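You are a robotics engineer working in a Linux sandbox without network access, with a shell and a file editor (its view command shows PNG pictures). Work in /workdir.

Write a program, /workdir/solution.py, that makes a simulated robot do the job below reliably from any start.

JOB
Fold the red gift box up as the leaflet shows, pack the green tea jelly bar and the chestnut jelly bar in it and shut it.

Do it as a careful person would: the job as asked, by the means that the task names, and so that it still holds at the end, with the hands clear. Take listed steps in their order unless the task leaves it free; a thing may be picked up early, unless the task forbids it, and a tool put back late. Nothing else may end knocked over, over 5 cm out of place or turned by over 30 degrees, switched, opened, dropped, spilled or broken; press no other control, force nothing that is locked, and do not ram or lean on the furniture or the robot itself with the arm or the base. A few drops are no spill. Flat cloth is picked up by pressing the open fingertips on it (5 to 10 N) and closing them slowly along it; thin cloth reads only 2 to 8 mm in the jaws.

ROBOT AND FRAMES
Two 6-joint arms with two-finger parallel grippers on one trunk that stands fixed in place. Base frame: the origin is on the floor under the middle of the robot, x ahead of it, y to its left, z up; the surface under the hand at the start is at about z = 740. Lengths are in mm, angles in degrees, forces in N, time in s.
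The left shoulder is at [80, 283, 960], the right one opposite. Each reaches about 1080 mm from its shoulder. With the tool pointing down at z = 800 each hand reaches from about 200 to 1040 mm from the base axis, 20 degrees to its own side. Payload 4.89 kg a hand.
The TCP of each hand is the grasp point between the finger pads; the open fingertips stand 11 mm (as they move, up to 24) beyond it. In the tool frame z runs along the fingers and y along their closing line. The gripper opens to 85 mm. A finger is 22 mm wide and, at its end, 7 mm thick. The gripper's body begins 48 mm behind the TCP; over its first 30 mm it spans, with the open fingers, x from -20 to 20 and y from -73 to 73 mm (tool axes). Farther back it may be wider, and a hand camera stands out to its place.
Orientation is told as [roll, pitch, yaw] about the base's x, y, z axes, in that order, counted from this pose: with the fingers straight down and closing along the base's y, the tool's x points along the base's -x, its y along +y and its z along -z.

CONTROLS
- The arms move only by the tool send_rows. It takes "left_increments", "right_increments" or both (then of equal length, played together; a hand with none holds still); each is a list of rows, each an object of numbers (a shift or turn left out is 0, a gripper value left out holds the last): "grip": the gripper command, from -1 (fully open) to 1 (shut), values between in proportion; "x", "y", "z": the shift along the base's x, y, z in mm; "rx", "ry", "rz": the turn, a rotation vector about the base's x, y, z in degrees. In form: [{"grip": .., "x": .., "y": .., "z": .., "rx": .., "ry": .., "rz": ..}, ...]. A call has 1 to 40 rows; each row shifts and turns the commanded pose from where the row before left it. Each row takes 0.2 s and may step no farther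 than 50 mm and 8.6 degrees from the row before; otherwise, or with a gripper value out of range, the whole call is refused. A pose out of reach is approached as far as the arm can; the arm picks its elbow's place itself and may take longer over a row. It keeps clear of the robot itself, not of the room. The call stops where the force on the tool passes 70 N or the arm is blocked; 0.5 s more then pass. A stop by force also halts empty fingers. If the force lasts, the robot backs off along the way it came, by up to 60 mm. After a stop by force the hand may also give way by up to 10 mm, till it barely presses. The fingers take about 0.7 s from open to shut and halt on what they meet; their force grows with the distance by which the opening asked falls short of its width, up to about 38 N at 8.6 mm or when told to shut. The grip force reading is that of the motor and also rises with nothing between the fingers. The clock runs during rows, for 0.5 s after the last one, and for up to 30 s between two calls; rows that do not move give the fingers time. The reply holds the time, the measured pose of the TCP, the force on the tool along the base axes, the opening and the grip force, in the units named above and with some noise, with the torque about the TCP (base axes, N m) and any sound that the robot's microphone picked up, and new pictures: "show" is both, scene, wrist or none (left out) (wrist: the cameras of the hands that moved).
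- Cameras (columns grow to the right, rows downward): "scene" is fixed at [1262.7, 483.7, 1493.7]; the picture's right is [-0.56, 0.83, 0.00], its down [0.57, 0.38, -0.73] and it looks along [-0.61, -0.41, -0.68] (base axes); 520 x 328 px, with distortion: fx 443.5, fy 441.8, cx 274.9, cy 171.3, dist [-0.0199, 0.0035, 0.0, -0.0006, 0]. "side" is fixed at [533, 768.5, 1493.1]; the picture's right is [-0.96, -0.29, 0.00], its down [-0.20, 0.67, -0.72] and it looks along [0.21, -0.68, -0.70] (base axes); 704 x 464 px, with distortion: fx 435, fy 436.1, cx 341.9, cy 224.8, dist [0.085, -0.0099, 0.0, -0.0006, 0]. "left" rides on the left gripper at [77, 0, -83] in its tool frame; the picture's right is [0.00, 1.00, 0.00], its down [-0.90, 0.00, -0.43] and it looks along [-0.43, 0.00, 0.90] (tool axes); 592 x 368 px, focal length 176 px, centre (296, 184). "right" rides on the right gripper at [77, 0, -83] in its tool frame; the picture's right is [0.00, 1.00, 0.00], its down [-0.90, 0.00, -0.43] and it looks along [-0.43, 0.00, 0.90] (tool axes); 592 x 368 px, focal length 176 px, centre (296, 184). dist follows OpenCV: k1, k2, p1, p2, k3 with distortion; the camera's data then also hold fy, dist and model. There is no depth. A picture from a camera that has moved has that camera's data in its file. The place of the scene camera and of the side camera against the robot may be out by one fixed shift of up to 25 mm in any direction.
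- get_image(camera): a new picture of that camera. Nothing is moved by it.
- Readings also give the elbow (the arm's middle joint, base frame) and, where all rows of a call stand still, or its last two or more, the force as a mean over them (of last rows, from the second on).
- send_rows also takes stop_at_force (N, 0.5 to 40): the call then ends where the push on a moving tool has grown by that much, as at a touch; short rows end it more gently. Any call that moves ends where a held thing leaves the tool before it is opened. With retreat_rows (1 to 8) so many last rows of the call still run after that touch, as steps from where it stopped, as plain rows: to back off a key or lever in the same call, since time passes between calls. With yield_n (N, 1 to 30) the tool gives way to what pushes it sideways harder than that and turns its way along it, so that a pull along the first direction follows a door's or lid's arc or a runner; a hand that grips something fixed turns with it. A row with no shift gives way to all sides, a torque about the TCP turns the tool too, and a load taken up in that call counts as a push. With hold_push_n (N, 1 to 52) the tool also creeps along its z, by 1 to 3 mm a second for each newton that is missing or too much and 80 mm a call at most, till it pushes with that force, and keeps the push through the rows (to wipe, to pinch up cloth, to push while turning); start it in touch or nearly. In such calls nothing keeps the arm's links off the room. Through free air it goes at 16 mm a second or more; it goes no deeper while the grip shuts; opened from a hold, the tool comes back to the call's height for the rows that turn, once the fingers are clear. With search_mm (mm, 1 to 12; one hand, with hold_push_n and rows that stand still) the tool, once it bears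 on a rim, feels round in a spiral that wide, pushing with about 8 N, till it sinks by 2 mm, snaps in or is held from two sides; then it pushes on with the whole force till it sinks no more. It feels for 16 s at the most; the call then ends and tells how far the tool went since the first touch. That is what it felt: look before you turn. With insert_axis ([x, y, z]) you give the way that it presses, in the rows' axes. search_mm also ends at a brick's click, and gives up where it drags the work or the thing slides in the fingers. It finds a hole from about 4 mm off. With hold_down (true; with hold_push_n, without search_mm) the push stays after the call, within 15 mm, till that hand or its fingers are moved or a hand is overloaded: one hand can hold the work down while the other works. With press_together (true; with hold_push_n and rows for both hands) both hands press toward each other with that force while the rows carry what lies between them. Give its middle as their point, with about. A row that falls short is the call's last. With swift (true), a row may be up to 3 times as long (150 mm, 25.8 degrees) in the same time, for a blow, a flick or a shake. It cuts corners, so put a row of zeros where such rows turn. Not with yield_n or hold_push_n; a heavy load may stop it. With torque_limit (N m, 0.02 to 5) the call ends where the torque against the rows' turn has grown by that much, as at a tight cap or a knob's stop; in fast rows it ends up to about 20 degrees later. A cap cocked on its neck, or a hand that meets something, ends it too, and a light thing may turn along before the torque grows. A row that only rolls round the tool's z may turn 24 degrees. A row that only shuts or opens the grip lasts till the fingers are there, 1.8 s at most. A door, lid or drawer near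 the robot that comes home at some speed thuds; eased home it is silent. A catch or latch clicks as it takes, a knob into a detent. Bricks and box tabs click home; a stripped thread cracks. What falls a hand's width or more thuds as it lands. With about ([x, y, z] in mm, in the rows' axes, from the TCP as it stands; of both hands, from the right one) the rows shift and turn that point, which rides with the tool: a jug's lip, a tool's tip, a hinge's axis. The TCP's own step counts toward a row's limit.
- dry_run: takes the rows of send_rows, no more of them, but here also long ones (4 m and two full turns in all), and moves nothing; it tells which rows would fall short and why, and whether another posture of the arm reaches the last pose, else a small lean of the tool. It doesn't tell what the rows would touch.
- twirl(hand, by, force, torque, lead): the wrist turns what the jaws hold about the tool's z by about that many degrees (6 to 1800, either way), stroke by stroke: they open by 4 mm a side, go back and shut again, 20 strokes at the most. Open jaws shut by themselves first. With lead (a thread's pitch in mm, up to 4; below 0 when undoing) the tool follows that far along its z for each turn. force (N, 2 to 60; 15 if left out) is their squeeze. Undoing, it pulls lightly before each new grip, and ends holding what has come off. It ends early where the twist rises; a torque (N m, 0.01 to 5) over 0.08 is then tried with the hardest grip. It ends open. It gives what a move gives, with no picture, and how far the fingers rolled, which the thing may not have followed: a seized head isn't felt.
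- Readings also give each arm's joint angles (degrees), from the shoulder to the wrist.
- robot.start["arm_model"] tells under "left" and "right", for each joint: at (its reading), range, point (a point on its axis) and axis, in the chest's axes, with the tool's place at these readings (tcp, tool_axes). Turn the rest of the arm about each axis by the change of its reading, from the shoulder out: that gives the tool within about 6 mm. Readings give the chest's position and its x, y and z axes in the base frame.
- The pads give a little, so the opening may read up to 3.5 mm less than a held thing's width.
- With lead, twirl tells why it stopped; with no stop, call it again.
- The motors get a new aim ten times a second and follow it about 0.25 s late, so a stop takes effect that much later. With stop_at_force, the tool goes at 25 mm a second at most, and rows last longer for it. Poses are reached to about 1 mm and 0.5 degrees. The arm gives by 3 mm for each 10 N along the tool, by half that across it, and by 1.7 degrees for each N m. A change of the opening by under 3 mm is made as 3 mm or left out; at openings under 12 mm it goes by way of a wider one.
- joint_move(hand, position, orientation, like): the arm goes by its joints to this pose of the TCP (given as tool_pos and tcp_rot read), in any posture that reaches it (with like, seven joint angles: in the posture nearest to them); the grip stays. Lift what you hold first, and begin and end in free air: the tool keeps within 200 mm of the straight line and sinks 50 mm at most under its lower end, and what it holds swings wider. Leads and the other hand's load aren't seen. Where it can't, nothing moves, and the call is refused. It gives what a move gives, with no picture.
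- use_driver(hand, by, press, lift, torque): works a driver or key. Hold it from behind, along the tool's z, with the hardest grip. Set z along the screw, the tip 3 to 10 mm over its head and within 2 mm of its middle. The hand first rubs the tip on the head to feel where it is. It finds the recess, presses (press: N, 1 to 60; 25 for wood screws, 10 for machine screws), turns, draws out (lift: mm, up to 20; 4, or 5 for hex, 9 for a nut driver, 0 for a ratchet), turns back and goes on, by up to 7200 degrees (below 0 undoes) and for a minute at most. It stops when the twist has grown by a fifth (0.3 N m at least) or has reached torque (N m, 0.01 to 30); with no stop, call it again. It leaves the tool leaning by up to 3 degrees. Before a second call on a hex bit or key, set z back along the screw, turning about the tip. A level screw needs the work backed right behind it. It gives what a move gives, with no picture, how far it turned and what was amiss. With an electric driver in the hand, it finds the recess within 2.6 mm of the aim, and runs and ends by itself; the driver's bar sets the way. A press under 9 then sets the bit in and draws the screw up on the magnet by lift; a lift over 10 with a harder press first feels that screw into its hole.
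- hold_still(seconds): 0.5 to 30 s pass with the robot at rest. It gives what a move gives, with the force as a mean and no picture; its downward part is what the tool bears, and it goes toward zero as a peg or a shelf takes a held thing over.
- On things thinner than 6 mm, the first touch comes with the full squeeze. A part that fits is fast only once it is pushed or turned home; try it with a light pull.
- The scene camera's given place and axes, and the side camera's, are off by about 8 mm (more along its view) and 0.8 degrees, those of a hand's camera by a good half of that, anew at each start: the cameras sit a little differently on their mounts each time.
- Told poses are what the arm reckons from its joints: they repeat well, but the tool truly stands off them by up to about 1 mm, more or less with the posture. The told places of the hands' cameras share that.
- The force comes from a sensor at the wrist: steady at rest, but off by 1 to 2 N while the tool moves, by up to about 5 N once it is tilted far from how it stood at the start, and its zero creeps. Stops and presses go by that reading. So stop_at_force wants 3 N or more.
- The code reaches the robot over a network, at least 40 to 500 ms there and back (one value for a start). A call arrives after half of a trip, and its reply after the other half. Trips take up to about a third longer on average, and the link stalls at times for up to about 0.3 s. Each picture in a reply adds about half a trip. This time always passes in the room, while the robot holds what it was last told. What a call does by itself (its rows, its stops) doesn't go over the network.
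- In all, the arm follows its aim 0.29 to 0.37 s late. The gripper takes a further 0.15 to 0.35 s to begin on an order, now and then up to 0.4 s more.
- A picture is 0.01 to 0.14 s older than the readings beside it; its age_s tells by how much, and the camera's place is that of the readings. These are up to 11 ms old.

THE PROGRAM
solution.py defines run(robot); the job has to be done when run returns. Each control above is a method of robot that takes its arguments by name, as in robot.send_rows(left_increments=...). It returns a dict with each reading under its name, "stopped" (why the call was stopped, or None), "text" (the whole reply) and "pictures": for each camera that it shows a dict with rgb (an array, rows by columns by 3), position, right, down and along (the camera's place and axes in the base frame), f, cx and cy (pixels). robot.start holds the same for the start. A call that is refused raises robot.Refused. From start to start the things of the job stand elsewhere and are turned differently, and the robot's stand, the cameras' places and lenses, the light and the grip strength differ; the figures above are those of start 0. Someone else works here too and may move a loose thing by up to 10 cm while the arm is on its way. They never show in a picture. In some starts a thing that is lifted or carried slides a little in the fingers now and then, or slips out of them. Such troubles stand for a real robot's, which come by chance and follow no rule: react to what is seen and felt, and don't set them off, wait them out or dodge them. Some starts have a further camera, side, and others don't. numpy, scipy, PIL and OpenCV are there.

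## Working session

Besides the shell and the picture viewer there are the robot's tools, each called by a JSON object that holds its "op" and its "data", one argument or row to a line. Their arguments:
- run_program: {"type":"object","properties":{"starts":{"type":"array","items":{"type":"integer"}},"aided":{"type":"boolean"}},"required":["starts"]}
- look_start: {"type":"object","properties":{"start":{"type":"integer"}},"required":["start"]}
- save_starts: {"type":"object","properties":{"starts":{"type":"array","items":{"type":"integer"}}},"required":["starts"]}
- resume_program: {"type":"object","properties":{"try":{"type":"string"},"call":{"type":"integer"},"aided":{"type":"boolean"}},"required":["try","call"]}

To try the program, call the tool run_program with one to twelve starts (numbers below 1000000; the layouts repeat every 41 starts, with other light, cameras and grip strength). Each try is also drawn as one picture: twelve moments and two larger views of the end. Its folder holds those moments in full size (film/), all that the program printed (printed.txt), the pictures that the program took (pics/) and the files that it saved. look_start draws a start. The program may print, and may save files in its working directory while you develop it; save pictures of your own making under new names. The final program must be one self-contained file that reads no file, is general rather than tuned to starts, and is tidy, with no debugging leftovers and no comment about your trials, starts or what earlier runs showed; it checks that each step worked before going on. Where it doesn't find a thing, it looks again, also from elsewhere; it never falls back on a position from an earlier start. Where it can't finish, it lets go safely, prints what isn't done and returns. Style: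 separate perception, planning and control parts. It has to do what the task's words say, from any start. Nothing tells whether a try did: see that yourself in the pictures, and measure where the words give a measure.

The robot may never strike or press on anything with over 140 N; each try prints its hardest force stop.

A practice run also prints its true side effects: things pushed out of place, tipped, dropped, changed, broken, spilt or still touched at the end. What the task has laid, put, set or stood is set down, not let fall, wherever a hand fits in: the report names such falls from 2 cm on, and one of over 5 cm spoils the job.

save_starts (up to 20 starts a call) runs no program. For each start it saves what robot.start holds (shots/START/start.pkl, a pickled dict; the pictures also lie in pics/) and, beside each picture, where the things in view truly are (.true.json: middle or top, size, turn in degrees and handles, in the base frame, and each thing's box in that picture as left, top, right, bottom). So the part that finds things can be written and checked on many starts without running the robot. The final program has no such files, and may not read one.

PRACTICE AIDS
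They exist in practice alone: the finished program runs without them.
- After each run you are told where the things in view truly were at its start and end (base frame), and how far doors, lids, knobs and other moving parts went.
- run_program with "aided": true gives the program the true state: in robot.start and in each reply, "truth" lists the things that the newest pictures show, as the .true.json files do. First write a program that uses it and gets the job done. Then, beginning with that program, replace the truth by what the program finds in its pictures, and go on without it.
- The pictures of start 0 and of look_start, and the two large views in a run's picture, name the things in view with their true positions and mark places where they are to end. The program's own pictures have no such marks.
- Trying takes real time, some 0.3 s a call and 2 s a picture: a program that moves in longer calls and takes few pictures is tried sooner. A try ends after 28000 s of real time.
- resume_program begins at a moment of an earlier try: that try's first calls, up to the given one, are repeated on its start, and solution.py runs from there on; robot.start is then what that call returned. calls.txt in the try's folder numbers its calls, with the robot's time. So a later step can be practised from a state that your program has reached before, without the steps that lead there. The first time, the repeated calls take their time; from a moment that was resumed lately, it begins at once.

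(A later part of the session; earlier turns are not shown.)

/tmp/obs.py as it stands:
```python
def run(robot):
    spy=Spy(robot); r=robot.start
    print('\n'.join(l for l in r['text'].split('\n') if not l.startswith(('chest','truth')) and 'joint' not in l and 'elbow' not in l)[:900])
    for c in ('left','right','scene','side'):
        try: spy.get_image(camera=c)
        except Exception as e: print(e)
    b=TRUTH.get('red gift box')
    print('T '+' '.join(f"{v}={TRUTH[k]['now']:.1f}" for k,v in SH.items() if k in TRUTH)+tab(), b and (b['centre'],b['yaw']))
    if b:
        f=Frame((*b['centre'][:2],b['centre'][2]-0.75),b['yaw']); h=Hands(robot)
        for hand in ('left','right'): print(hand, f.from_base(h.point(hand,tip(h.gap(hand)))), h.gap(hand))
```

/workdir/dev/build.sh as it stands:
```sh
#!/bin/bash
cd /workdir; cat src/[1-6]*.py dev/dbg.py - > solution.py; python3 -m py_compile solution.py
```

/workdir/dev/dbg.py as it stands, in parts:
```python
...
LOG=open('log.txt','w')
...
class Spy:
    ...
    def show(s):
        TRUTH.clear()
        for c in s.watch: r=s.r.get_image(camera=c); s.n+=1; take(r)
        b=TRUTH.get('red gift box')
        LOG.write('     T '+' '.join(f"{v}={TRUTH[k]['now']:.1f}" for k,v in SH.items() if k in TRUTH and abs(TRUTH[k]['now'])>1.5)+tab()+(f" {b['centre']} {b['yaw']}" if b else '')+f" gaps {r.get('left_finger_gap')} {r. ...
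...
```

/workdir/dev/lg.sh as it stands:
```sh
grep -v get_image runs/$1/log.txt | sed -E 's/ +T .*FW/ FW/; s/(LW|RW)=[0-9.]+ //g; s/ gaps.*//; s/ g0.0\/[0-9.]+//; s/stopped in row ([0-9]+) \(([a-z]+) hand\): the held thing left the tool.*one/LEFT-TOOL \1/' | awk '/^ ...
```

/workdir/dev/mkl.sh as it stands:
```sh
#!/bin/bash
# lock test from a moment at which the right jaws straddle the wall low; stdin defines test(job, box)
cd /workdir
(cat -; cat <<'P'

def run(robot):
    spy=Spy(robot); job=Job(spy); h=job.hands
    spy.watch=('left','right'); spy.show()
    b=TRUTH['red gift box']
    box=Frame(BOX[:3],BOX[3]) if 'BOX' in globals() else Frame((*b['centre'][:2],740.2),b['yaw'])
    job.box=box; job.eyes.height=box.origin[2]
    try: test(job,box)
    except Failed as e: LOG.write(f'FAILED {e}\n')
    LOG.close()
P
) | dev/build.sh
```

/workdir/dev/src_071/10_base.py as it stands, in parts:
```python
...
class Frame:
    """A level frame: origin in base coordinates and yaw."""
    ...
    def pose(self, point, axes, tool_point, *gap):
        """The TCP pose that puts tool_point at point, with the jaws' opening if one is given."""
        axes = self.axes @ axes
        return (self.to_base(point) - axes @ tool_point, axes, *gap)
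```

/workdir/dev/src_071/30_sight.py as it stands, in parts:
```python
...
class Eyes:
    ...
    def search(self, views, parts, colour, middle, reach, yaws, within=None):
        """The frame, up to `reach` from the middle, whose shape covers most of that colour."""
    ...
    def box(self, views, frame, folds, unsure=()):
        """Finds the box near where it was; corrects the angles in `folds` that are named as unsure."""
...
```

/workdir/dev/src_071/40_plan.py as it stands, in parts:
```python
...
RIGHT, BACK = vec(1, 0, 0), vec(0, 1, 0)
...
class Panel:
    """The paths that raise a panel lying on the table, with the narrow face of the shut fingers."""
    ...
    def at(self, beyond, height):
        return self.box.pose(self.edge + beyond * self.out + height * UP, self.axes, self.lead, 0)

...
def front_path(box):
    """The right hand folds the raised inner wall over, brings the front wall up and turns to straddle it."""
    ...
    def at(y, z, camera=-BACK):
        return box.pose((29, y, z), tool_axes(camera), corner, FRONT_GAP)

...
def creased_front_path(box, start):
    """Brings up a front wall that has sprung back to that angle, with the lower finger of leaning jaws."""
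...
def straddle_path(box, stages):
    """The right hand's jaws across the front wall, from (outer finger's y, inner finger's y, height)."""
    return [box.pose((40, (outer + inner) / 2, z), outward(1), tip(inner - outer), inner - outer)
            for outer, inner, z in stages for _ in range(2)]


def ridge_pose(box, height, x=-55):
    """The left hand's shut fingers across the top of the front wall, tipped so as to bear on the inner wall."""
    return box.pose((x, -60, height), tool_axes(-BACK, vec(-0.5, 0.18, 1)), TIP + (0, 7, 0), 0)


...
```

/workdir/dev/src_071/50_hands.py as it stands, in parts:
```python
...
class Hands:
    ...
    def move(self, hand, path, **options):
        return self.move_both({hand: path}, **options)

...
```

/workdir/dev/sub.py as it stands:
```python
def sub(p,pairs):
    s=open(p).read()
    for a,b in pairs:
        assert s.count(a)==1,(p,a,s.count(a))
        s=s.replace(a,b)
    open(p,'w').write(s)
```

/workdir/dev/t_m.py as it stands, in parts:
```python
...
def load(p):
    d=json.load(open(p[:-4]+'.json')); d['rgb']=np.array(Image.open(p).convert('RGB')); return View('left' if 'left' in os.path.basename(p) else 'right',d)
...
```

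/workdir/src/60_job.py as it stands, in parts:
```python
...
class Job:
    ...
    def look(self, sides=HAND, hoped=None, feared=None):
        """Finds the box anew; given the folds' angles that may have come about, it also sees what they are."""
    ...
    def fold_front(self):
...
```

```bash
cd /workdir; awk 'length>120' src/*.py; sed -n '/def fold_front/,/def fold_wing/p' src/60_job.py; dev/build.sh < /tmp/obs.py; ls runs | tail -3
```

```text
            apart = [(-75, -45, 16), (-105, -40, 16), (-105, -25, 16), (-105, -25, 120)]    # room for a wall that springs
    def fold_front(self):
        hands = self.hands

        def action():
            self.hold(-1, (0, 45), self.places.tray, lean=(0.3, 0.27))
            wall, top, inner = (self.folds.get(name, 0) for name in ("front wall", "wall top", "inner wall"))
            panel = Panel(self.box, (0, -172), -BACK, 53)
            hands.move("right", [self.box.pose((70, -160, 110), panel.axes, TIP)])
            if wall + top + inner < 10:
                self.flick("right", panel, top=50)
                self.box = Frame(self.box.to_base((0, panel.edge[1] + 172, 0)), self.box.yaw)
            box = self.box
            if wall + top + inner < 115:
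                hands.move("right", [panel.at(8, 6)] + front_path(box))
                hands.move("right", straddle_path(box, [(-73, -28, 52)]), step=6)
            else:
                hands.move("right", creased_front_path(box, wall), step=25)
            hands.move("right", straddle_path(box, [(-65.5, -27, 45), (-65.5, -33, 31)]), step=6)
            here, axes = hands.aim["left"]
            hands.move("left", [(here + 95 * UP, axes), ridge_pose(box, 125, -100)], settle=True)
            self.lock_tabs(box)
            hands.move("left", [ridge_pose(box, 75), ridge_pose(box, 140, -120)])
            apart = [(-75, -45, 16), (-105, -40, 16), (-105, -25, 16), (-105, -25, 120)]    # room for a wall that springs
            hands.move("right", straddle_path(box, apart))

        self.fold(action, {"front wall": (84, 90, 96), "wall top": (60, 87, 115), "inner wall": (70, 92, 120)},
                  {f"{hand} side": 89 for hand in HAND.values()}, {"front wall": 51, "wall top": 38, "inner wall": 72},
                  clicks=2)
        self.folds.update({f"{hand} front ear": 90 for hand in HAND.values()})

    def lock_tabs(self, box):
        """The jaws hold the tabs over their slots, and both hands take the inner wall down till they click in.

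        The jaws close low on the wall: higher up, they would jam the tabs on the floor.
        """
        hands, heard = self.hands, self.hands.clicks
        for gap in (3.0, 2.0, 4.0, 1.0):
            outer, inner = -62 - gap / 2, -62 + gap / 2
            stages = [(-65.5, -37, 21), (-65.5, -44, 16), (-65.5, -52, 16), (outer, inner, 16)]
            hands.move("right", straddle_path(box, stages), step=6, rest=2)
            if hands.gap("right") > 8.5:    # more than the three layers of card
                continue
            hands.move("left", [ridge_pose(box, 75), ridge_pose(box, 61)], settle=True)
            for ridge, jaws in ((50, 16), (47, 14), (46, 11), (45, 8), (44, 6), (42, 4), (40, 3)):
                position, axes, _ = straddle_path(box, [(outer, inner, jaws)])[0]
                hands.move_both({"left": [ridge_pose(box, ridge)], "right": [(position, axes)]}, step=4, rest=1)
                if hands.clicks >= heard + 2:
                    return
                if max(hands.force(hand)[2] for hand in HAND.values()) > 32:
                    break
            hands.move("left", [ridge_pose(box, 75)], step=6)

    def fold_wing(self, side):
078_start3009
079_start3009
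080_start1019
```

{"op": "resume_program", "data": {
  "try": "071_start3009",
  "call": 199,
  "aided": true
}}

```text
start 3009: the program ran to its end; ended at 439 s after 4 calls; force stops 0; side effects: gift box is still touched; gift box left back ear is still touched; picture: runs/081_start3009/film.png
truly, at the start (base frame, mm): red gift box middle [652.0, -103.0, 741.0], turned 175.0 degrees; green tea jelly bar middle [778.0, 272.0, 751.0], turned -6.0 degrees; red gift box inside top [652.0, -104.0, 742.0], turned 175.0 degrees; chestnut jelly bar middle [565.0, -388.0, 753.0], turned -122.0 degrees; red gift box inner wall middle [666.0, 43.0, 741.0], turned to -0.0 degrees (shut 90.0, open 0.0); red gift box lid middle [636.0, -280.0, 741.0], turned to 0.0 degrees (shut 90.0, open 0.0); red gift box lid flap middle [628.0, -363.0, 741.0], turned to -0.1 degrees (shut 90.0, open 0.0); red gift box wall top middle [664.0, 15.0, 741.0], turned to -0.0 degrees (shut 90.0, open 0.0); red gift box right lid wing middle [529.0, -274.0, 741.0], turned to 0.0 degrees (shut 90.0, open 0.0); red gift box front wall middle [661.0, -13.0, 741.0], turned to -0.0 degrees (shut 90.0, open 0.0); red gift box left lid wing middle [742.0, -294.0, 741.0], turned to 0.0 degrees (shut 90.0, open 0.0); red gift box back wall middle [644.0, -194.0, 741.0], turned to -0.0 degrees (shut 90.0, open 0.0); red gift box right front ear middle [545.0, -1.0, 741.0], turned to 0.0 degrees (shut 90.0, open 0.0); red gift box right back ear middle [528.0, -182.0, 741.0], turned to 0.0 degrees (shut 90.0, open 0.0); red gift box left front ear middle [777.0, -23.0, 741.0], turned to -0.0 degrees (shut 90.0, open 0.0); red gift box left back ear middle [760.0, -204.0,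 741.0], turned to 0.0 degrees (shut 90.0, open 0.0)
truly, at the end (base frame, mm): red gift box middle [583.0, 4.0, 741.0], turned -84.0 degrees; green tea jelly bar middle [778.0, 272.0, 751.0], turned -6.0 degrees; red gift box inside top [584.0, 4.0, 742.0], turned -84.0 degrees; chestnut jelly bar middle [564.0, -480.0, 751.0], turned -90.0 degrees; red gift box left back ear middle [642.0, 81.0, 772.0], turned to 79.1 degrees (shut 90.0, open 0.0); red gift box back wall middle [673.0, 13.0, 741.0], turned to 0.2 degrees (shut 90.0, open 0.0); red gift box left side middle [572.0, 100.0, 766.0], turned to 76.0 degrees (shut 90.0, open 0.0); red gift box right back ear middle [653.0, -57.0, 771.0], turned to 88.0 degrees (shut 90.0, open 0.0); red gift box left front ear middle [512.0, 65.0, 773.0], turned to 86.7 degrees (shut 90.0, open 0.0); red gift box wall top middle [483.0, -7.0, 782.0], turned to 38.5 degrees (shut 90.0, open 0.0); red gift box right side middle [593.0, -91.0, 767.0], turned to 81.0 degrees (shut 90.0, open 0.0); red gift box lid middle [759.0, 23.0, 741.0], turned to -0.1 degrees (shut 90.0, open 0.0); red gift box inner wall middle [506.0, -5.0, 795.0], turned to 68.0 degrees (shut 90.0, open 0.0); red gift box front wall middle [501.0, -5.0, 760.0], turned to 47.5 degrees (shut 90.0, open 0.0); red gift box right front ear middle [526.0, -69.0, 771.0], turned to 86.5 degrees (shut 90.0, open 0.0); red gift box left lid wing middle [751.0, 129.0, 741.0], turned to 0.1 degrees (shut 90.0, open 0.0)
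truly, parts that move: red gift box inner wall turns from 90 (shut) to 0 (open) degrees: -0 at the start, -0 to 118.6 on the way, 68 at the end; red gift box lid turns from 90 (shut) to 0 (open) degrees: 0 at the start, -0.6 to 1.7 on the way, -0.1 at the end; red gift box lid flap turns from 90 (shut) to 0 (open) degrees: -0.1 at the start, -0.1 to -0.1 on the way, -0.1 at the end; red gift box wall top turns from 90 (shut) to 0 (open) degrees: -0 at the start, -0 to 69.8 on the way, 38.5 at the end; red gift box right lid wing turns from 90 (shut) to 0 (open) degrees: 0 at the start, 0 to 0.6 on the way, 0.6 at the end; red gift box front wall turns from 90 (shut) to 0 (open) degrees: -0 at the start, -0 to 90.2 on the way, 47.5 at the end; red gift box left lid wing turns from 90 (shut) to 0 (open) degrees: 0 at the start, 0 to 0.2 on the way, 0.1 at the end; red gift box back wall turns from 90 (shut) to 0 (open) degrees: -0 at the start, -1.1 to 1.5 on the way, 0.2 at the end
clock: 436.9
left_tool_pos: [630.4, 34.1, 767.0]
left_tcp_rot: [-15.6, -15.4, -82.7]
left_wrist_force: [-3.9, -0.4, 24.8]
left_still pressing with: 24
left_moment: [0.39, 0.17, -0.09]
left_finger_gap: 0.0
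left_grip_force: 17.9
right_tool_pos: [431.2, -82.1, 874.7]
right_tcp_rot: [0.2, -0.2, 6.5]
right_wrist_force: [0.8, -0.5, 0.2]
right_moment: [0.08, 0.11, -0.01]
right_finger_gap: 0.0
right_grip_force: 22.9
T LF=86.7 RF=86.5 LB=79.1 RB=88.0 LS=76.0 RS=81.0 FW=47.5 WT=38.5 IW=68.0 BW=0.2 LID=-0.1 LW=0.1 RW=0.6 tab y=-53.06 z=66.96 ([583.0, 4.0, 741.0], -84.0)
left [-18.7  44.    4.4] 0.0
right [  69.7 -159.9  110.4] 0.0
```

```bash
cd /workdir; dev/mkl.sh <<'E'
BOX=(583.2,4.0,740.2,-83.6)
def test(job,box):
    h=job.hands
    p=creased_front_path(box,48)
    for part in (p[:2],p[2:6],p[6:9],p[9:12],p[12:]):
        h.move("right",part,step=25)
    for s in [(-65.5, -27, 45), (-65.5, -33, 31)]:
        h.move("right", straddle_path(box,[s]), step=6, stop_at_force=25)
E
```

```text
(no output)
```

{"op": "resume_program", "data": {
  "try": "071_start3009",
  "call": 199,
  "aided": true
}}

```text
start 3009: the program ran to its end; ended at 460 s after 23 calls; force stops 0; side effects: gift box is still touched; gift box roll is still touched; gift box inner is still touched; picture: runs/082_start3009/film.png
truly, at the start (base frame, mm): red gift box middle [652.0, -103.0, 741.0], turned 175.0 degrees; green tea jelly bar middle [778.0, 272.0, 751.0], turned -6.0 degrees; red gift box inside top [652.0, -104.0, 742.0], turned 175.0 degrees; chestnut jelly bar middle [565.0, -388.0, 753.0], turned -122.0 degrees; red gift box inner wall middle [666.0, 43.0, 741.0], turned to -0.0 degrees (shut 90.0, open 0.0); red gift box lid middle [636.0, -280.0, 741.0], turned to 0.0 degrees (shut 90.0, open 0.0); red gift box lid flap middle [628.0, -363.0, 741.0], turned to -0.1 degrees (shut 90.0, open 0.0); red gift box wall top middle [664.0, 15.0, 741.0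], turned to -0.0 degrees (shut 90.0, open 0.0); red gift box right lid wing middle [529.0, -274.0, 741.0], turned to 0.0 degrees (shut 90.0, open 0.0); red gift box front wall middle [661.0, -13.0, 741.0], turned to -0.0 degrees (shut 90.0, open 0.0); red gift box left lid wing middle [742.0, -294.0, 741.0], turned to 0.0 degrees (shut 90.0, open 0.0); red gift box back wall middle [644.0, -194.0, 741.0], turned to -0.0 degrees (shut 90.0, open 0.0); red gift box right front ear middle [545.0, -1.0, 741.0], turned to 0.0 degrees (shut 90.0, open 0.0); red gift box right back ear middle [528.0, -182.0, 741.0], turned to 0.0 degrees (shut 90.0, open 0.0); red gift box left front ear middle [777.0, -23.0, 741.0], turned to -0.0 degrees (shut 90.0, open 0.0); red gift box left back ear middle [760.0, -204.0, 741.0], turned to 0.0 degrees (shut 90.0, open 0.0)
truly, at the end (base frame, mm): red gift box middle [584.0, 4.0, 741.0], turned -84.0 degrees; red gift box inside top [585.0, 4.0, 742.0], turned -84.0 degrees; chestnut jelly bar middle [564.0, -480.0, 751.0], turned -90.0 degrees; red gift box left back ear middle [644.0, 77.0, 769.0], turned to 77.6 degrees (shut 90.0, open 0.0); red gift box inner wall middle [550.0, 0.0, 794.0], turned to 55.1 degrees (shut 90.0, open 0.0); red gift box wall top middle [523.0, -3.0, 795.0], turned to 37.5 degrees (shut 90.0, open 0.0); red gift box back wall middle [674.0, 14.0, 741.0], turned to 0.2 degrees (shut 90.0, open 0.0); red gift box right front ear middle [541.0, -68.0, 769.0], turned to 113.9 degrees (shut 90.0, open 0.0); red gift box front wall middle [521.0, -4.0, 767.0], turned to 92.2 degrees (shut 90.0, open 0.0); red gift box left side middle [573.0, 96.0, 767.0], turned to 85.0 degrees (shut 90.0, open 0.0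); red gift box right side middle [594.0, -89.0, 767.0], turned to 84.9 degrees (shut 90.0, open 0.0); red gift box right back ear middle [654.0, -55.0, 769.0], turned to 87.9 degrees (shut 90.0, open 0.0); red gift box left front ear middle [526.0, 64.0, 769.0], turned to 114.0 degrees (shut 90.0, open 0.0); red gift box lid middle [760.0, 23.0, 741.0], turned to -0.2 degrees (shut 90.0, open 0.0); red gift box left lid wing middle [752.0, 130.0, 741.0], turned to 0.1 degrees (shut 90.0, open 0.0); red gift box right lid wing middle [776.0, -83.0, 741.0], turned to 0.6 degrees (shut 90.0, open 0.0)
truly, parts that move: red gift box inner wall turns from 90 (shut) to 0 (open) degrees: -0 at the start, -0 to 68.3 on the way, 55.1 at the end; red gift box lid turns from 90 (shut) to 0 (open) degrees: 0 at the start, -0.2 to 0 on the way, -0.2 at the end; red gift box lid flap turns from 90 (shut) to 0 (open) degrees: -0.1 at the start, -0.1 to -0.1 on the way, -0.1 at the end; red gift box wall top turns from 90 (shut) to 0 (open) degrees: -0 at the start, -0 to 39.8 on the way, 37.5 at the end; red gift box right lid wing turns from 90 (shut) to 0 (open) degrees: 0 at the start, 0 to 0.6 on the way, 0.6 at the end; red gift box front wall turns from 90 (shut) to 0 (open) degrees: -0 at the start, -0 to 92.9 on the way, 92.2 at the end; red gift box left lid wing turns from 90 (shut) to 0 (open) degrees: 0 at the start, 0 to 0.1 on the way, 0.1 at the end; red gift box back wall turns from 90 (shut) to 0 (open) degrees: -0 at the start, -0 to 0.2 on the way, 0.2 at the end
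```

```bash
cd /workdir; dev/lg.sh 082_start3009 | cut -c1-250; grep -a "  T" runs/082_start3009/log.txt | cut -c1-150
```

```text
 FW=47.5 WT=38.5 IW=68.0 tab y=-53.06 z=66.96 [583.0, 4.0, 741.0] -84.0
3 t=442.3 (l F[-2.5, -0.9, 24.2]) r[17] [485.9, -46.3, 798.6] F[-2.5, -2.2, 20.3] g48.8/8.2  FW=48.4 WT=39.6 IW=68.3 tab y=-51.40 z=65.61 [583.0, 4.0, 741.0] -84.0
6 t=445.8 (l F[-2.9, -0.4, 24.9]) r[4] [495.3, -45.4, 804.6] F[-0.7, 0.7, 0.1] g46.0/0.0  FW=51.1 WT=39.8 IW=67.4 tab y=-48.57 z=65.52 [583.0, 4.0, 741.0] -84.0
9 t=448.3 (l F[-2.8, -0.3, 24.9]) r[3] [510.2, -43.9, 814.1] F[-1.5, 0.0, -1.4] g46.4/0.6  FW=67.6 WT=36.3 IW=63.9 tab y=-32.09 z=64.71 [583.0, 4.0, 741.0] -84.0
12 t=450.7 (l F[-2.5, -0.6, 24.9]) r[3] [527.0, -42.1, 817.7] F[-2.5, -0.4, 0.5] g46.4/1.0  FW=88.7 WT=30.2 IW=54.9 tab y=-11.37 z=62.75 [583.0, 4.0, 741.0] -84.0
15 t=453.6 (l F[-2.0, -0.7, 24.5]) r[5] [547.8, -39.4, 814.6] F[3.0, -0.5, 12.5] g48.1/4.0  FW=92.8 WT=30.2 IW=61.2 tab y=-7.18 z=53.06 [583.0, 4.0, 741.0] -84.0
18 t=456.5 (l F[-1.5, -0.9, 24.5]) r[2] [545.4, -39.4, 815.9] F[5.2, -0.6, 15.3] g40.9/8.3  FW=92.4 WT=27.4 IW=65.7 tab y=-7.88 z=52.04 [583.0, 4.0, 741.0] -84.0
21 t=459.1 (l F[-0.2, 0.0, 23.2]) r[4] [542.3, -39.8, 817.4] F[-7.2, -1.2, 6.4] g32.9/8.6 stopped in row 4 (right hand): F FW=92.5 WT=37.4 IW=55.1 tab y=-7.02 z=51.99 [584.0, 4.0, 741.0] -84.0

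     T LF=86.7 RF=86.5 LB=79.1 RB=88.0 LS=76.0 RS=81.0 FW=47.5 WT=38.5 IW=68.0 tab y=-53.06 z=66.96 [583.0, 4.0, 741.0] -84.0 gaps None None
     T LF=89.6 RF=86.5 LB=78.9 RB=88.0 LS=76.4 RS=81.0 FW=48.4 WT=39.6 IW=68.3 tab y=-51.40 z=65.61 [583.0, 4.0, 741.0] -84.0 gaps None None
     T LF=93.4 RF=89.7 LB=78.7 RB=88.0 LS=76.1 RS=81.0 FW=51.1 WT=39.8 IW=67.4 tab y=-48.57 z=65.52 [583.0, 4.0, 741.0] -84.0 gaps None None
     T LF=104.8 RF=90.1 LB=78.7 RB=87.9 LS=76.1 RS=81.0 FW=67.6 WT=36.3 IW=63.9 tab y=-32.09 z=64.71 [583.0, 4.0, 741.0] -84.0 gaps None None
     T LF=119.8 RF=97.0 LB=78.7 RB=87.9 LS=76.1 RS=81.6 FW=88.7 WT=30.2 IW=54.9 tab y=-11.37 z=62.75 [583.0, 4.0, 741.0] -84.0 gaps None None
     T LF=129.3 RF=115.0 LB=77.5 RB=87.9 LS=84.2 RS=84.0 FW=92.8 WT=30.2 IW=61.2 tab y=-7.18 z=53.06 [583.0, 4.0, 741.0] -84.0 gaps None None
     T LF=129.3 RF=114.5 LB=77.5 RB=87.9 LS=85.1 RS=84.5 FW=92.4 WT=27.4 IW=65.7 tab y=-7.88 z=52.04 [583.0, 4.0, 741.0] -84.0 gaps None None
     T LF=122.1 RF=116.9 LB=77.6 RB=87.9 LS=85.4 RS=85.1 FW=92.5 WT=37.4 IW=55.1 tab y=-7.02 z=51.99 [584.0, 4.0, 741.0] -84.0 gaps None None
```

```bash
cd /workdir; dev/lg.sh 070_start1011 | awk '/== 5/{p=1} /== 7/{p=0} p' | grep -E "look|== |r\[(5|6|8|4|39|3)\]" | tail -22 | cut -c1-170;  dev/mkl.sh <<'E'
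def test(job,box):
    h=job.hands
    # the frame that the program had: from the hand's aim at panel.at(8, 6)
    here,axes=h.pose("right")
    yaw=np.degrees(np.arctan2(axes[1,0],axes[0,0]))+90
    ref=Panel(Frame((0,0,0),yaw),(0,-172),-BACK,53).at(8,6)[0]
    o=here-ref; box=Frame((o[0],o[1],740.2),yaw); LOG.write(f"box {box.origin} {o} {yaw}\n")
    p=front_path(box)
    for part in (p[:12],p[12:17],p[17:22],p[22:26],p[26:27],p[27:]):
        h.move("right",part)
    for s in [(-73,-28,52),(-65.5, -27, 45), (-65.5, -33, 31)]:
        h.move("right", straddle_path(box,[s]), step=6)
E
```

```text
  look137 [700.2  -3.2] -90.0 a=0.91 err[-0.8 -0.2] -0.0 
143 t=319.4 (l F[-3.6, 0.5, 22.7]) r[5] [619.3, -82.8, 851.4] F[0.0, 0.3, -0.8] g42.1/0.0 
  look147 [701.6  -3.2] -90.3 a=0.97 err[-0.4  0.8] -0.3 RB=93/92 RF=89/88 RS=83/79
  look147 [701.6  -3.2] -90.3 a=0.96 err[-0.4  0.8] -0.3 RB=92/92 RF=81/88 RS=81/79
== 6 fold the front wall over and lock its tabs after call 147 t=324.7
149 t=330.8 (l F[-0.9, 0.4, -0.9]) r[3] [755.9, -124.8, 977.5] F[1.0, 0.4, 0.0] 
  look150 [701.3  -3.1] -90.1 a=0.93 err[-0.7  0.9] -0.1 
156 t=342.9 (l F[-3.8, 1.8, 24.3]) r[3] [748.6, -122.1, 976.5] F[0.7, 0.3, 0.3] 
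  look157 [695.   -0.5] -90.0 a=0.94 err[-1.   0.5] 0.0 
159 t=349.1 (l F[-3.4, 1.1, 24.2]) r[6] [507.4, -0.7, 771.5] F[0.5, 0.5, 0.3] 
160 t=351.3 (l F[-3.5, 1.2, 24.1]) r[6] [507.4, -0.7, 764.0] F[0.3, -0.4, -0.1] stopped in row 6 (right hand): F
161 t=353.3 (l F[-2.4, 1.1, 23.6]) r[5] [513.4, -0.4, 763.8] F[-8.5, -0.7, 6.3] 
162 t=355.9 (l F[-1.7, 1.1, 23.4]) r[8] [533.2, -0.5, 804.9] F[-4.1, -0.5, 1.8] 
163 t=357.6 (l F[-1.1, 1.2, 23.8]) r[4] [504.5, 0.0, 769.7] F[0.2, -0.4, 0.0] 
164 t=366.4 (l F[-1.5, 1.0, 23.7]) r[39] [645.0, -40.6, 825.0] F[0.2, 0.0, 1.9] g46.1/0.2 
165 t=368.0 (l F[-1.2, 1.1, 23.6]) r[3] [647.3, -40.4, 820.0] F[1.5, -0.9, 10.4] g46.8/1.9 
171 t=382.9 (l F[-2.0, -0.2, -0.6]) r[3] [634.4, -40.3, 781.3] F[0.2, -0.6, 3.6] g6.5/7.1 
175 t=389.7 (l F[-3.3, 0.4, 15.1]) r[3] [633.3, -40.3, 780.0] F[-0.9, -0.5, -0.1] g6.8/5.4 
179 t=396.8 (l F[-1.7, -0.3, -0.7]) r[8] [636.4, -40.2, 883.6] F[0.4, -0.1, -1.0] g29.9/0.0 
  look182 [697.    0.4] -90.2 a=0.99 err[0.  0.4] -0.2 FW=89/90 WT=87/86 IW=92/93 LS=89/89 RS=91/89
  look182 [697.2   0.4] -90.2 a=0.99 err[0.2 0.4] -0.2 FW=89/90 WT=35/86 IW=71/93 LS=90/89 RS=91/89
  look182 [696.9   0.3] -90.1 a=0.85 err[-0.1  0.3] -0.1 FW=107/90 WT=-1/86 IW=-1/93 LS=82/89 RS=86/89
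```

{"op": "resume_program", "data": {
  "try": "070_start1011",
  "call": 164,
  "aided": true
}}

```text
start 1011: the program ran to its end; ended at 376 s after 8 calls; force stops 0; side effects: gift box is still touched; gift box front is still touched; gift box inner is still touched; gift box back is still touched; picture: runs/083_start1011/film.png
truly, at the start (base frame, mm): red gift box middle [787.0, -135.0, 741.0], turned 92.0 degrees; green tea jelly bar middle [666.0, 162.0, 751.0], turned -159.0 degrees; red gift box inside top [786.0, -135.0, 742.0], turned 92.0 degrees; chestnut jelly bar middle [983.0, -407.0, 751.0], turned 154.0 degrees; red gift box left back ear middle [702.0, -255.0, 741.0], turned to 0.0 degrees (shut 90.0, open 0.0); red gift box left lid wing middle [610.0, -250.0, 741.0], turned to 0.0 degrees (shut 90.0, open 0.0); red gift box right back ear middle [692.0, -22.0, 741.0], turned to 0.0 degrees (shut 90.0, open 0.0); red gift box right side middle [782.0, -18.0, 741.0], turned to -0.0 degrees (shut 90.0, open 0.0); red gift box left side middle [792.0, -252.0, 741.0], turned to -0.0 degrees (shut 90.0, open 0.0); red gift box right lid wing middle [602.0, -35.0, 741.0], turned to 0.0 degrees (shut 90.0, open 0.0); red gift box right front ear middle [874.0, -15.0, 741.0], turned to -0.0 degrees (shut 90.0, open 0.0); red gift box left front ear middle [883.0, -248.0, 741.0], turned to -0.0 degrees (shut 90.0, open 0.0); red gift box back wall middle [696.0, -139.0, 741.0], turned to -0.0 degrees (shut 90.0, open 0.0); red gift box lid middle [609.0, -142.0, 741.0], turned to 0.0 degrees (shut 90.0, open 0.0); red gift box lid flap middle [527.0, -146.0, 741.0], turned to -0.0 degrees (shut 90.0, open 0.0)
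truly, at the end (base frame, mm): red gift box middle [685.0, 39.0, 758.0], turned -106.0 degrees; green tea jelly bar middle [665.0, 291.0, 751.0], turned -104.0 degrees; red gift box inside top [687.0, 39.0, 759.0], turned -106.0 degrees; chestnut jelly bar middle [983.0, -407.0, 751.0], turned 154.0 degrees; red gift box inner wall middle [654.0, 48.0, 817.0], turned to 113.2 degrees (shut 90.0, open 0.0); red gift box wall top middle [633.0, 54.0, 829.0], turned to 2.9 degrees (shut 90.0, open 0.0); red gift box front wall middle [629.0, 55.0, 801.0], turned to 82.3 degrees (shut 90.0, open 0.0); red gift box back wall middle [770.0, 15.0, 741.0], turned to 15.4 degrees (shut 90.0, open 0.0); red gift box right front ear middle [617.0, -7.0, 801.0], turned to 88.9 degrees (shut 90.0, open 0.0); red gift box right back ear middle [732.0, -41.0, 768.0], turned to 91.3 degrees (shut 90.0, open 0.0); red gift box left back ear middle [768.0, 83.0, 767.0], turned to 89.4 degrees (shut 90.0, open 0.0); red gift box left front ear middle [651.0, 114.0, 800.0], turned to 88.9 degrees (shut 90.0, open 0.0); red gift box right side middle [667.0, -51.0, 783.0], turned to 87.7 degrees (shut 90.0, open 0.0); red gift box lid middle [854.0, -8.0, 741.0], turned to -0.0 degrees (shut 90.0, open 0.0); red gift box left side middle [717.0, 126.0, 783.0], turned to 87.7 degrees (shut 90.0, open 0.0); red gift box right lid wing middle [828.0, -112.0, 741.0], turned to 0.1 degrees (shut 90.0, open 0.0)
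truly, parts that move: red gift box left back ear turns from 90 (shut) to 0 (open) degrees: 0 at the start, -23.9 to 89.9 on the way, 89.4 at the end; red gift box left lid wing turns from 90 (shut) to 0 (open) degrees: 0 at the start, 0 to 0.2 on the way, 0.1 at the end; red gift box right back ear turns from 90 (shut) to 0 (open) degrees: 0 at the start, -23 to 169.7 on the way, 91.3 at the end; red gift box right side turns from 90 (shut) to 0 (open) degrees: -0 at the start, -0 to 91.5 on the way, 87.7 at the end; red gift box left side turns from 90 (shut) to 0 (open) degrees: -0 at the start, -0 to 89.4 on the way, 87.7 at the end; red gift box right lid wing turns from 90 (shut) to 0 (open) degrees: 0 at the start, 0 to 0.2 on the way, 0.1 at the end; red gift box right front ear turns from 90 (shut) to 0 (open) degrees: -0 at the start, -23 to 140.3 on the way, 88.9 at the end; red gift box left front ear turns from 90 (shut) to 0 (open) degrees: -0 at the start, -23.9 to 140.1 on the way, 88.9 at the end
```

```bash
cd /workdir; head -3 runs/083_start1011/log.txt | cut -c1-200;  dev/mkl.sh <<'E'
def test(job,box):
    h=job.hands
    here,axes=h.pose("right")
    ref=front_path(Frame((0,0,0),-90))[-1][0]
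    o=here-ref; box=Frame((o[0],o[1],740.2),-90); LOG.write(f"box {box.origin} {o}\n")
    for s in [(-73,-28,52),(-65.5, -27, 45), (-65.5, -33, 31)]:
        h.move("right", straddle_path(box,[s]), step=6)
E
```

```text
     T LF=100.2 RF=100.3 LB=89.7 RB=91.6 LS=80.2 RS=80.2 FW=90.6 WT=16.3 IW=65.4 tab y=-10.77 z=64.53 [696.0, -1.0, 741.0] -90.0 gaps None None
box [644.5 150.6 740.2] [644.5 150.6 795. ] 0.20000000000000284
3 t=371.5 (l F[-5.7, 23.5, 23.9]) r[13] [647.5, 9.7, 793.4] F[2.0, -25.8, -8.1] g50.8/16.6 
```

{"op": "resume_program", "data": {
  "try": "070_start1011",
  "call": 164,
  "aided": true
}}

```text
start 1011: the program ran to its end; ended at 379 s after 14 calls; force stops 0; side effects: gift box is still touched; gift box front is still touched; gift box inner is still touched; picture: runs/084_start1011/film.png
truly, at the start (base frame, mm): red gift box middle [787.0, -135.0, 741.0], turned 92.0 degrees; green tea jelly bar middle [666.0, 162.0, 751.0], turned -159.0 degrees; red gift box inside top [786.0, -135.0, 742.0], turned 92.0 degrees; chestnut jelly bar middle [983.0, -407.0, 751.0], turned 154.0 degrees; red gift box left back ear middle [702.0, -255.0, 741.0], turned to 0.0 degrees (shut 90.0, open 0.0); red gift box left lid wing middle [610.0, -250.0, 741.0], turned to 0.0 degrees (shut 90.0, open 0.0); red gift box right back ear middle [692.0, -22.0, 741.0], turned to 0.0 degrees (shut 90.0, open 0.0); red gift box right side middle [782.0, -18.0, 741.0], turned to -0.0 degrees (shut 90.0, open 0.0); red gift box left side middle [792.0, -252.0, 741.0], turned to -0.0 degrees (shut 90.0, open 0.0); red gift box right lid wing middle [602.0, -35.0, 741.0], turned to 0.0 degrees (shut 90.0, open 0.0); red gift box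 right front ear middle [874.0, -15.0, 741.0], turned to -0.0 degrees (shut 90.0, open 0.0); red gift box left front ear middle [883.0, -248.0, 741.0], turned to -0.0 degrees (shut 90.0, open 0.0); red gift box back wall middle [696.0, -139.0, 741.0], turned to -0.0 degrees (shut 90.0, open 0.0); red gift box lid middle [609.0, -142.0, 741.0], turned to 0.0 degrees (shut 90.0, open 0.0); red gift box lid flap middle [527.0, -146.0, 741.0], turned to -0.0 degrees (shut 90.0, open 0.0)
truly, at the end (base frame, mm): red gift box middle [696.0, -1.0, 741.0], turned -90.0 degrees; green tea jelly bar middle [665.0, 291.0, 751.0], turned -104.0 degrees; red gift box inside top [698.0, -1.0, 742.0], turned -90.0 degrees; chestnut jelly bar middle [983.0, -407.0, 751.0], turned 154.0 degrees; red gift box right front ear middle [634.0, -64.0, 769.0], turned to 90.6 degrees (shut 90.0, open 0.0); red gift box wall top middle [633.0, 0.0, 795.0], turned to 15.5 degrees (shut 90.0, open 0.0); red gift box inner wall middle [653.0, 0.0, 780.0], turned to 116.0 degrees (shut 90.0, open 0.0); red gift box back wall middle [787.0, -1.0, 741.0], turned to 0.3 degrees (shut 90.0, open 0.0); red gift box front wall middle [632.0, 0.0, 767.0], turned to 90.4 degrees (shut 90.0, open 0.0); red gift box left back ear middle [759.0, 64.0, 769.0], turned to 89.7 degrees (shut 90.0, open 0.0); red gift box right back ear middle [758.0, -66.0, 769.0], turned to 91.6 degrees (shut 90.0, open 0.0); red gift box right side middle [696.0, -94.0, 767.0], turned to 85.6 degrees (shut 90.0, open 0.0); red gift box left side middle [697.0, 92.0, 767.0], turned to 85.6 degrees (shut 90.0, open 0.0); red gift box left front ear middle [635.0, 63.0, 769.0], turned to 90.6 degrees (shut 90.0, open 0.0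); red gift box lid middle [874.0, -1.0, 741.0], turned to -0.2 degrees (shut 90.0, open 0.0); red gift box left lid wing middle [878.0, 106.0, 741.0], turned to 0.1 degrees (shut 90.0, open 0.0)
truly, parts that move: red gift box left back ear turns from 90 (shut) to 0 (open) degrees: 0 at the start, 0 to 89.7 on the way, 89.7 at the end; red gift box left lid wing turns from 90 (shut) to 0 (open) degrees: 0 at the start, 0 to 0.1 on the way, 0.1 at the end; red gift box right back ear turns from 90 (shut) to 0 (open) degrees: 0 at the start, 0 to 91.6 on the way, 91.6 at the end; red gift box right side turns from 90 (shut) to 0 (open) degrees: -0 at the start, -0 to 85.7 on the way, 85.6 at the end; red gift box left side turns from 90 (shut) to 0 (open) degrees: -0 at the start, -0 to 85.7 on the way, 85.6 at the end; red gift box right lid wing turns from 90 (shut) to 0 (open) degrees: 0 at the start, 0 to 0 on the way, 0 at the end; red gift box right front ear turns from 90 (shut) to 0 (open) degrees: -0 at the start, -0 to 102.7 on the way, 90.6 at the end; red gift box left front ear turns from 90 (shut) to 0 (open) degrees: -0 at the start, -0 to 102.7 on the way, 90.6 at the end
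```

```bash
cd /workdir; grep -v get_image runs/084_start1011/log.txt | cut -c1-190; ls runs/084_start1011/pics | tr '\n' ' '
```

```text
     T LF=100.2 RF=100.3 LB=89.7 RB=91.6 LS=80.2 RS=80.2 FW=90.6 WT=16.3 IW=65.4 tab y=-10.77 z=64.53 [696.0, -1.0, 741.0] -90.0 gaps None None
box [696.7  -0.4 740.2] [696.7  -0.4 741.4]
3 t=368.8 (l F[-1.5, 0.7, 23.2]) r[3] [647.6, -40.5, 819.6] F[2.3, -1.0, 12.1] g47.2/3.6 
     T LF=102.5 RF=102.6 LB=89.7 RB=91.6 LS=81.7 RS=81.7 FW=92.1 WT=13.6 IW=74.6 tab y=-9.04 z=57.26 [696.0, -1.0, 741.0] -90.0 gaps None None
6 t=372.1 (l F[-1.2, 0.6, 23.2]) r[3] [651.5, -40.4, 813.9] F[1.3, -1.4, 14.0] g39.6/4.3 
     T LF=102.4 RF=102.4 LB=89.7 RB=91.6 LS=84.4 RS=84.4 FW=91.4 WT=13.9 IW=84.9 tab y=-10.54 z=48.31 [696.0, -1.0, 741.0] -90.0 gaps None None
9 t=375.8 (l F[-1.4, -0.3, 24.5]) r[4] [646.9, -40.6, 792.8] F[-0.1, -0.3, 0.0] g32.0/1.3 stopped in row 4 (right hand): the held thing left the tool; the commanded pose is now the measured 
     T LF=90.1 RF=90.1 LB=89.7 RB=91.6 LS=85.7 RS=85.7 FW=90.0 WT=17.5 IW=115.6 tab y=-24.88 z=21.85 [696.0, -1.0, 741.0] -90.0 gaps None None
12 t=377.8 (l F[-1.6, 1.1, 23.9]) r[1] [647.2, -40.6, 793.7] F[-1.5, -0.4, -1.8] g32.4/2.5 
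     T LF=90.6 RF=90.6 LB=89.7 RB=91.6 LS=85.6 RS=85.6 FW=90.4 WT=15.5 IW=116.0 tab y=-23.91 z=22.70 [696.0, -1.0, 741.0] -90.0 gaps None None
205_left.json 205_left.png 206_right.json 206_right.png 208_left.json 208_left.png 209_right.json 209_right.png 211_left.json 211_left.png 212_right.json 212_right.png 214_left.json 214_left.png 215_right.json 215_right.png 218_left.json 218_left.png 219_right.json 219_right.png 
```

```bash
cd /workdir; python - <<'E'
import glob,re,pickle,os
rows=[]
for f in sorted(glob.glob('runs/0[4-7]*/log.txt')):
    t=open(f).read()
    if '== 6' not in t or '== 0' not in t: continue
    d=os.path.dirname(f)
    n6=int(re.search(r'== 6.*after call (\d+)',t).group(1))
    looks=sorted(glob.glob(d+'/look*.pkl'))
    l=[x for x in looks if int(re.search(r'look(\d+)',x).group(1))<=n6]
    if not l: continue
    T=pickle.load(open(l[-1],'rb'))['truth']
    if 'left side' not in T: continue
    s=t.split('== 6')[1].split('== 7')[0].split('\n')
    i=[k for k,x in enumerate(s) if ' r[39]' in x or ' r[38]' in x or ' r[40]' in x]
    F=[]
    if i:
        for x in s[i[0]+1:i[0]+3]:
            m=re.search(r'r\[\d+\] \[.*?\] F\[(.*?)\]',x)
            if m: F.append(float(m.group(1).split(',')[2]))
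    g=lambda k: round(T[k]['now']) if k in T else None
    rows.append((g('right side'),g('left side'),g('left front ear'),g('right front ear'),F,d[5:]))
for r in sorted(rows,key=lambda r:r[0] or 0): print(*r)
E
```

```text
79 79 89 88 [6.1, 28.0] 047_start34
79 80 89 89 [4.2, 2.0] 051_start27
79 80 89 89 [5.2, 3.4] 059_start34
79 79 90 88 [10.4, 36.9] 070_start1011
79 80 89 89 [4.7, 1.4] 070_start1017
80 81 89 89 [3.4, -0.1] 050_start27
80 82 89 88 [3.9, 11.7] 051_start12
80 80 89 92 [3.7, 1.3] 056_start55
80 82 89 88 [3.7, 1.7] 059_start37
80 81 90 88 [3.3, 2.3] 064_start1004
80 82 88 89 [3.5, 12.6] 070_start1018
81 81 89 89 [3.7, 4.0] 047_start16
81 81 89 90 [3.8, 5.8] 047_start25
81 82 88 89 [3.0, 3.4] 048_start35
81 82 89 92 [3.2, 2.3] 048_start8
81 81 89 89 [2.6, 3.1] 050_start12
81 80 90 89 [2.6, 9.6] 050_start24
81 80 88 90 [3.5, 2.6] 050_start32
81 79 90 89 [4.6, 2.3] 050_start4
81 81 89 89 [2.8, -0.6] 051_start19
81 83 90 89 [7.7, 31.1] 051_start20
81 81 88 89 [3.4, 3.5] 059_start28
81 82 89 87 [4.2, 2.6] 064_start1005
81 81 89 89 [3.7, 3.4] 064_start2006
81 81 88 90 [3.8, 3.0] 070_start1012
81 80 88 89 [2.0, 1.9] 070_start1019
82 81 88 87 [3.4, 2.8] 047_start31
82 81 89 89 [2.6, 2.6] 047_start8
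82 82 89 90 [3.6, 2.9] 048_start16
82 82 90 90 [3.1, 0.8] 048_start25
82 82 89 88 [3.2, 2.8] 050_start13
82 81 88 89 [2.4, 11.1] 050_start19
82 82 90 88 [3.3, 3.1] 050_start20
82 82 89 89 [3.5, 3.2] 050_start9
82 81 89 91 [4.1, 3.4] 051_start4
82 82 89 90 [3.9, 2.7] 051_start9
82 82 90 88 [3.8, 3.3] 056_start17
82 82 89 89 [3.5, 3.2] 056_start18
82 79 88 90 [5.0, 2.8] 056_start21
82 82 89 91 [3.0, 2.1] 056_start22
82 82 89 89 [3.8, 2.4] 056_start26
82 83 88 89 [2.8, 3.0] 056_start28
82 83 89 89 [3.4, 2.8] 056_start44
82 82 89 88 [2.3, 2.1] 059_start29
82 82 90 89 [2.1, 9.2] 059_start30
82 82 89 88 [4.5, 3.4] 059_start33
82 82 89 90 [2.5, 2.5] 059_start36
82 82 89 90 [4.3, 10.0] 059_start38
82 82 89 90 [3.5, 3.3] 059_start39
82 82 88 92 [2.6, 0.7] 064_start2050
82 82 88 88 [1.8, 9.9] 070_start1010
82 82 90 90 [3.3, 3.7] 070_start1013
82 82 89 90 [3.0, 12.0] 070_start1014
82 83 89 89 [2.7, 13.1] 070_start1015
82 82 90 90 [3.0, 9.3] 070_start1016
82 82 89 89 [3.7, 1.1] 072_start3009
83 83 85 91 [3.3, 7.8] 046_start23
83 83 91 89 [] 047_start23
83 83 88 90 [2.9, 2.9] 048_start1
83 83 90 90 [2.3, 3.4] 048_start23
83 83 90 88 [3.1, 3.3] 050_start23
83 83 91 90 [3.2, 3.2] 051_start1
83 83 89 89 [1.8, 6.8] 051_start23
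83 83 87 90 [3.8, 3.7] 056_start43
83 82 88 90 [2.6, 4.4] 059_start15
```

```bash
cd /workdir; python - <<'E'
import sys; sys.path.insert(0,'dev')
from sub import sub
sub('src/60_job.py',[('''            apart = [(-75, -45, 16), (-105, -40, 16), (-105, -25, 16), (-105, -25, 120)]    # room for a wall that springs
            hands.move("right", straddle_path(box, apart))
''','''            hands.move("right", release_path(box))
''')])
sub('src/40_plan.py',[('''def ridge_pose(box, height, x=-55):''','''def release_path(box):
    """The jaws leave the front wall, wide enough not to lift the box by a wall that springs open."""
    return straddle_path(box, [(-75, -45, 16), (-105, -40, 16), (-105, -25, 16), (-105, -25, 120)])


def ridge_pose(box, height, x=-55):''')])
E
awk 'length>120' src/*.py
dev/mkt.sh 072_start3009 6 <<'E'
def test(job):
    h=job.hands; job.spy.watch=('left','right'); job.spy.show()
    box=job.box=Frame((586.9,-3.6,740.2),-90.9)
    h.move("right", release_path(box))
    job.look(hoped={"front wall":90,"wall top":87,"inner wall":92,"left side":89,"right side":89}, feared={"front wall": 51, "wall top": 38, "inner wall": 72})
    job.fold_front()
E
```

```text
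resume 072_start3009 at call 128
```

{"op": "resume_program", "data": {
  "try": "071_start3009",
  "call": 181,
  "aided": true
}}

```text
start 3009: the program ran to its end; ended at 479 s after 71 calls; force stops 0; side effects: none; picture: runs/085_start3009/film.png
truly, at the start (base frame, mm): red gift box middle [652.0, -103.0, 741.0], turned 175.0 degrees; green tea jelly bar middle [778.0, 272.0, 751.0], turned -6.0 degrees; red gift box inside top [652.0, -104.0, 742.0], turned 175.0 degrees; chestnut jelly bar middle [565.0, -388.0, 753.0], turned -122.0 degrees; red gift box inner wall middle [666.0, 43.0, 741.0], turned to -0.0 degrees (shut 90.0, open 0.0); red gift box lid middle [636.0, -280.0, 741.0], turned to 0.0 degrees (shut 90.0, open 0.0); red gift box lid flap middle [628.0, -363.0, 741.0], turned to -0.1 degrees (shut 90.0, open 0.0); red gift box wall top middle [664.0, 15.0, 741.0], turned to -0.0 degrees (shut 90.0, open 0.0); red gift box right lid wing middle [529.0, -274.0, 741.0], turned to 0.0 degrees (shut 90.0, open 0.0); red gift box front wall middle [661.0, -13.0, 741.0], turned to -0.0 degrees (shut 90.0, open 0.0); red gift box left lid wing middle [742.0, -294.0, 741.0], turned to 0.0 degrees (shut 90.0, open 0.0); red gift box back wall middle [644.0, -194.0, 741.0], turned to -0.0 degrees (shut 90.0, open 0.0); red gift box right front ear middle [545.0, -1.0, 741.0], turned to 0.0 degrees (shut 90.0, open 0.0); red gift box right back ear middle [528.0, -182.0, 741.0], turned to 0.0 degrees (shut 90.0, open 0.0); red gift box left front ear middle [777.0, -23.0, 741.0], turned to -0.0 degrees (shut 90.0, open 0.0); red gift box left back ear middle [760.0, -204.0, 741.0], turned to 0.0 degrees (shut 90.0,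 open 0.0)
truly, at the end (base frame, mm): red gift box middle [583.0, -6.0, 741.0], turned -91.0 degrees; green tea jelly bar middle [778.0, 272.0, 751.0], turned -6.0 degrees; red gift box inside top [584.0, -6.0, 742.0], turned -91.0 degrees; chestnut jelly bar middle [564.0, -480.0, 751.0], turned -90.0 degrees; red gift box right back ear middle [644.0, -72.0, 767.0], turned to 89.3 degrees (shut 90.0, open 0.0); red gift box left side middle [585.0, 85.0, 767.0], turned to 89.2 degrees (shut 90.0, open 0.0); red gift box right side middle [581.0, -98.0, 767.0], turned to 89.2 degrees (shut 90.0, open 0.0); red gift box left back ear middle [648.0, 56.0, 767.0], turned to 88.2 degrees (shut 90.0, open 0.0); red gift box wall top middle [521.0, -5.0, 793.0], turned to 86.2 degrees (shut 90.0, open 0.0); red gift box right lid wing middle [762.0, -118.0, 741.0], turned to 0.1 degrees (shut 90.0, open 0.0); red gift box back wall middle [674.0, -9.0, 741.0], turned to -0.0 degrees (shut 90.0, open 0.0); red gift box inner wall middle [523.0, -5.0, 768.0], turned to 93.0 degrees (shut 90.0, open 0.0); red gift box front wall middle [518.0, -5.0, 767.0], turned to 89.5 degrees (shut 90.0, open 0.0); red gift box left lid wing middle [767.0, 96.0, 741.0], turned to 0.1 degrees (shut 90.0, open 0.0); red gift box lid middle [761.0, -11.0, 741.0], turned to 0.0 degrees (shut 90.0, open 0.0); red gift box lid flap middle [844.0, -13.0, 741.0], turned to 0.0 degrees (shut 90.0, open 0.0)
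truly, parts that move: red gift box inner wall turns from 90 (shut) to 0 (open) degrees: -0 at the start, -0 to 119.7 on the way, 93 at the end; red gift box lid turns from 90 (shut) to 0 (open) degrees: 0 at the start, -0.1 to 0.1 on the way, 0 at the end; red gift box lid flap turns from 90 (shut) to 0 (open) degrees: -0.1 at the start, -0.1 to 0 on the way, 0 at the end; red gift box wall top turns from 90 (shut) to 0 (open) degrees: -0 at the start, -0 to 87.6 on the way, 86.2 at the end; red gift box right lid wing turns from 90 (shut) to 0 (open) degrees: 0 at the start, 0 to 0.1 on the way, 0.1 at the end; red gift box front wall turns from 90 (shut) to 0 (open) degrees: -0 at the start, -0 to 90.5 on the way, 89.5 at the end; red gift box left lid wing turns from 90 (shut) to 0 (open) degrees: 0 at the start, 0 to 0.1 on the way, 0.1 at the end; red gift box back wall turns from 90 (shut) to 0 (open) degrees: -0 at the start, -0.3 to 0.2 on the way, -0 at the end
```

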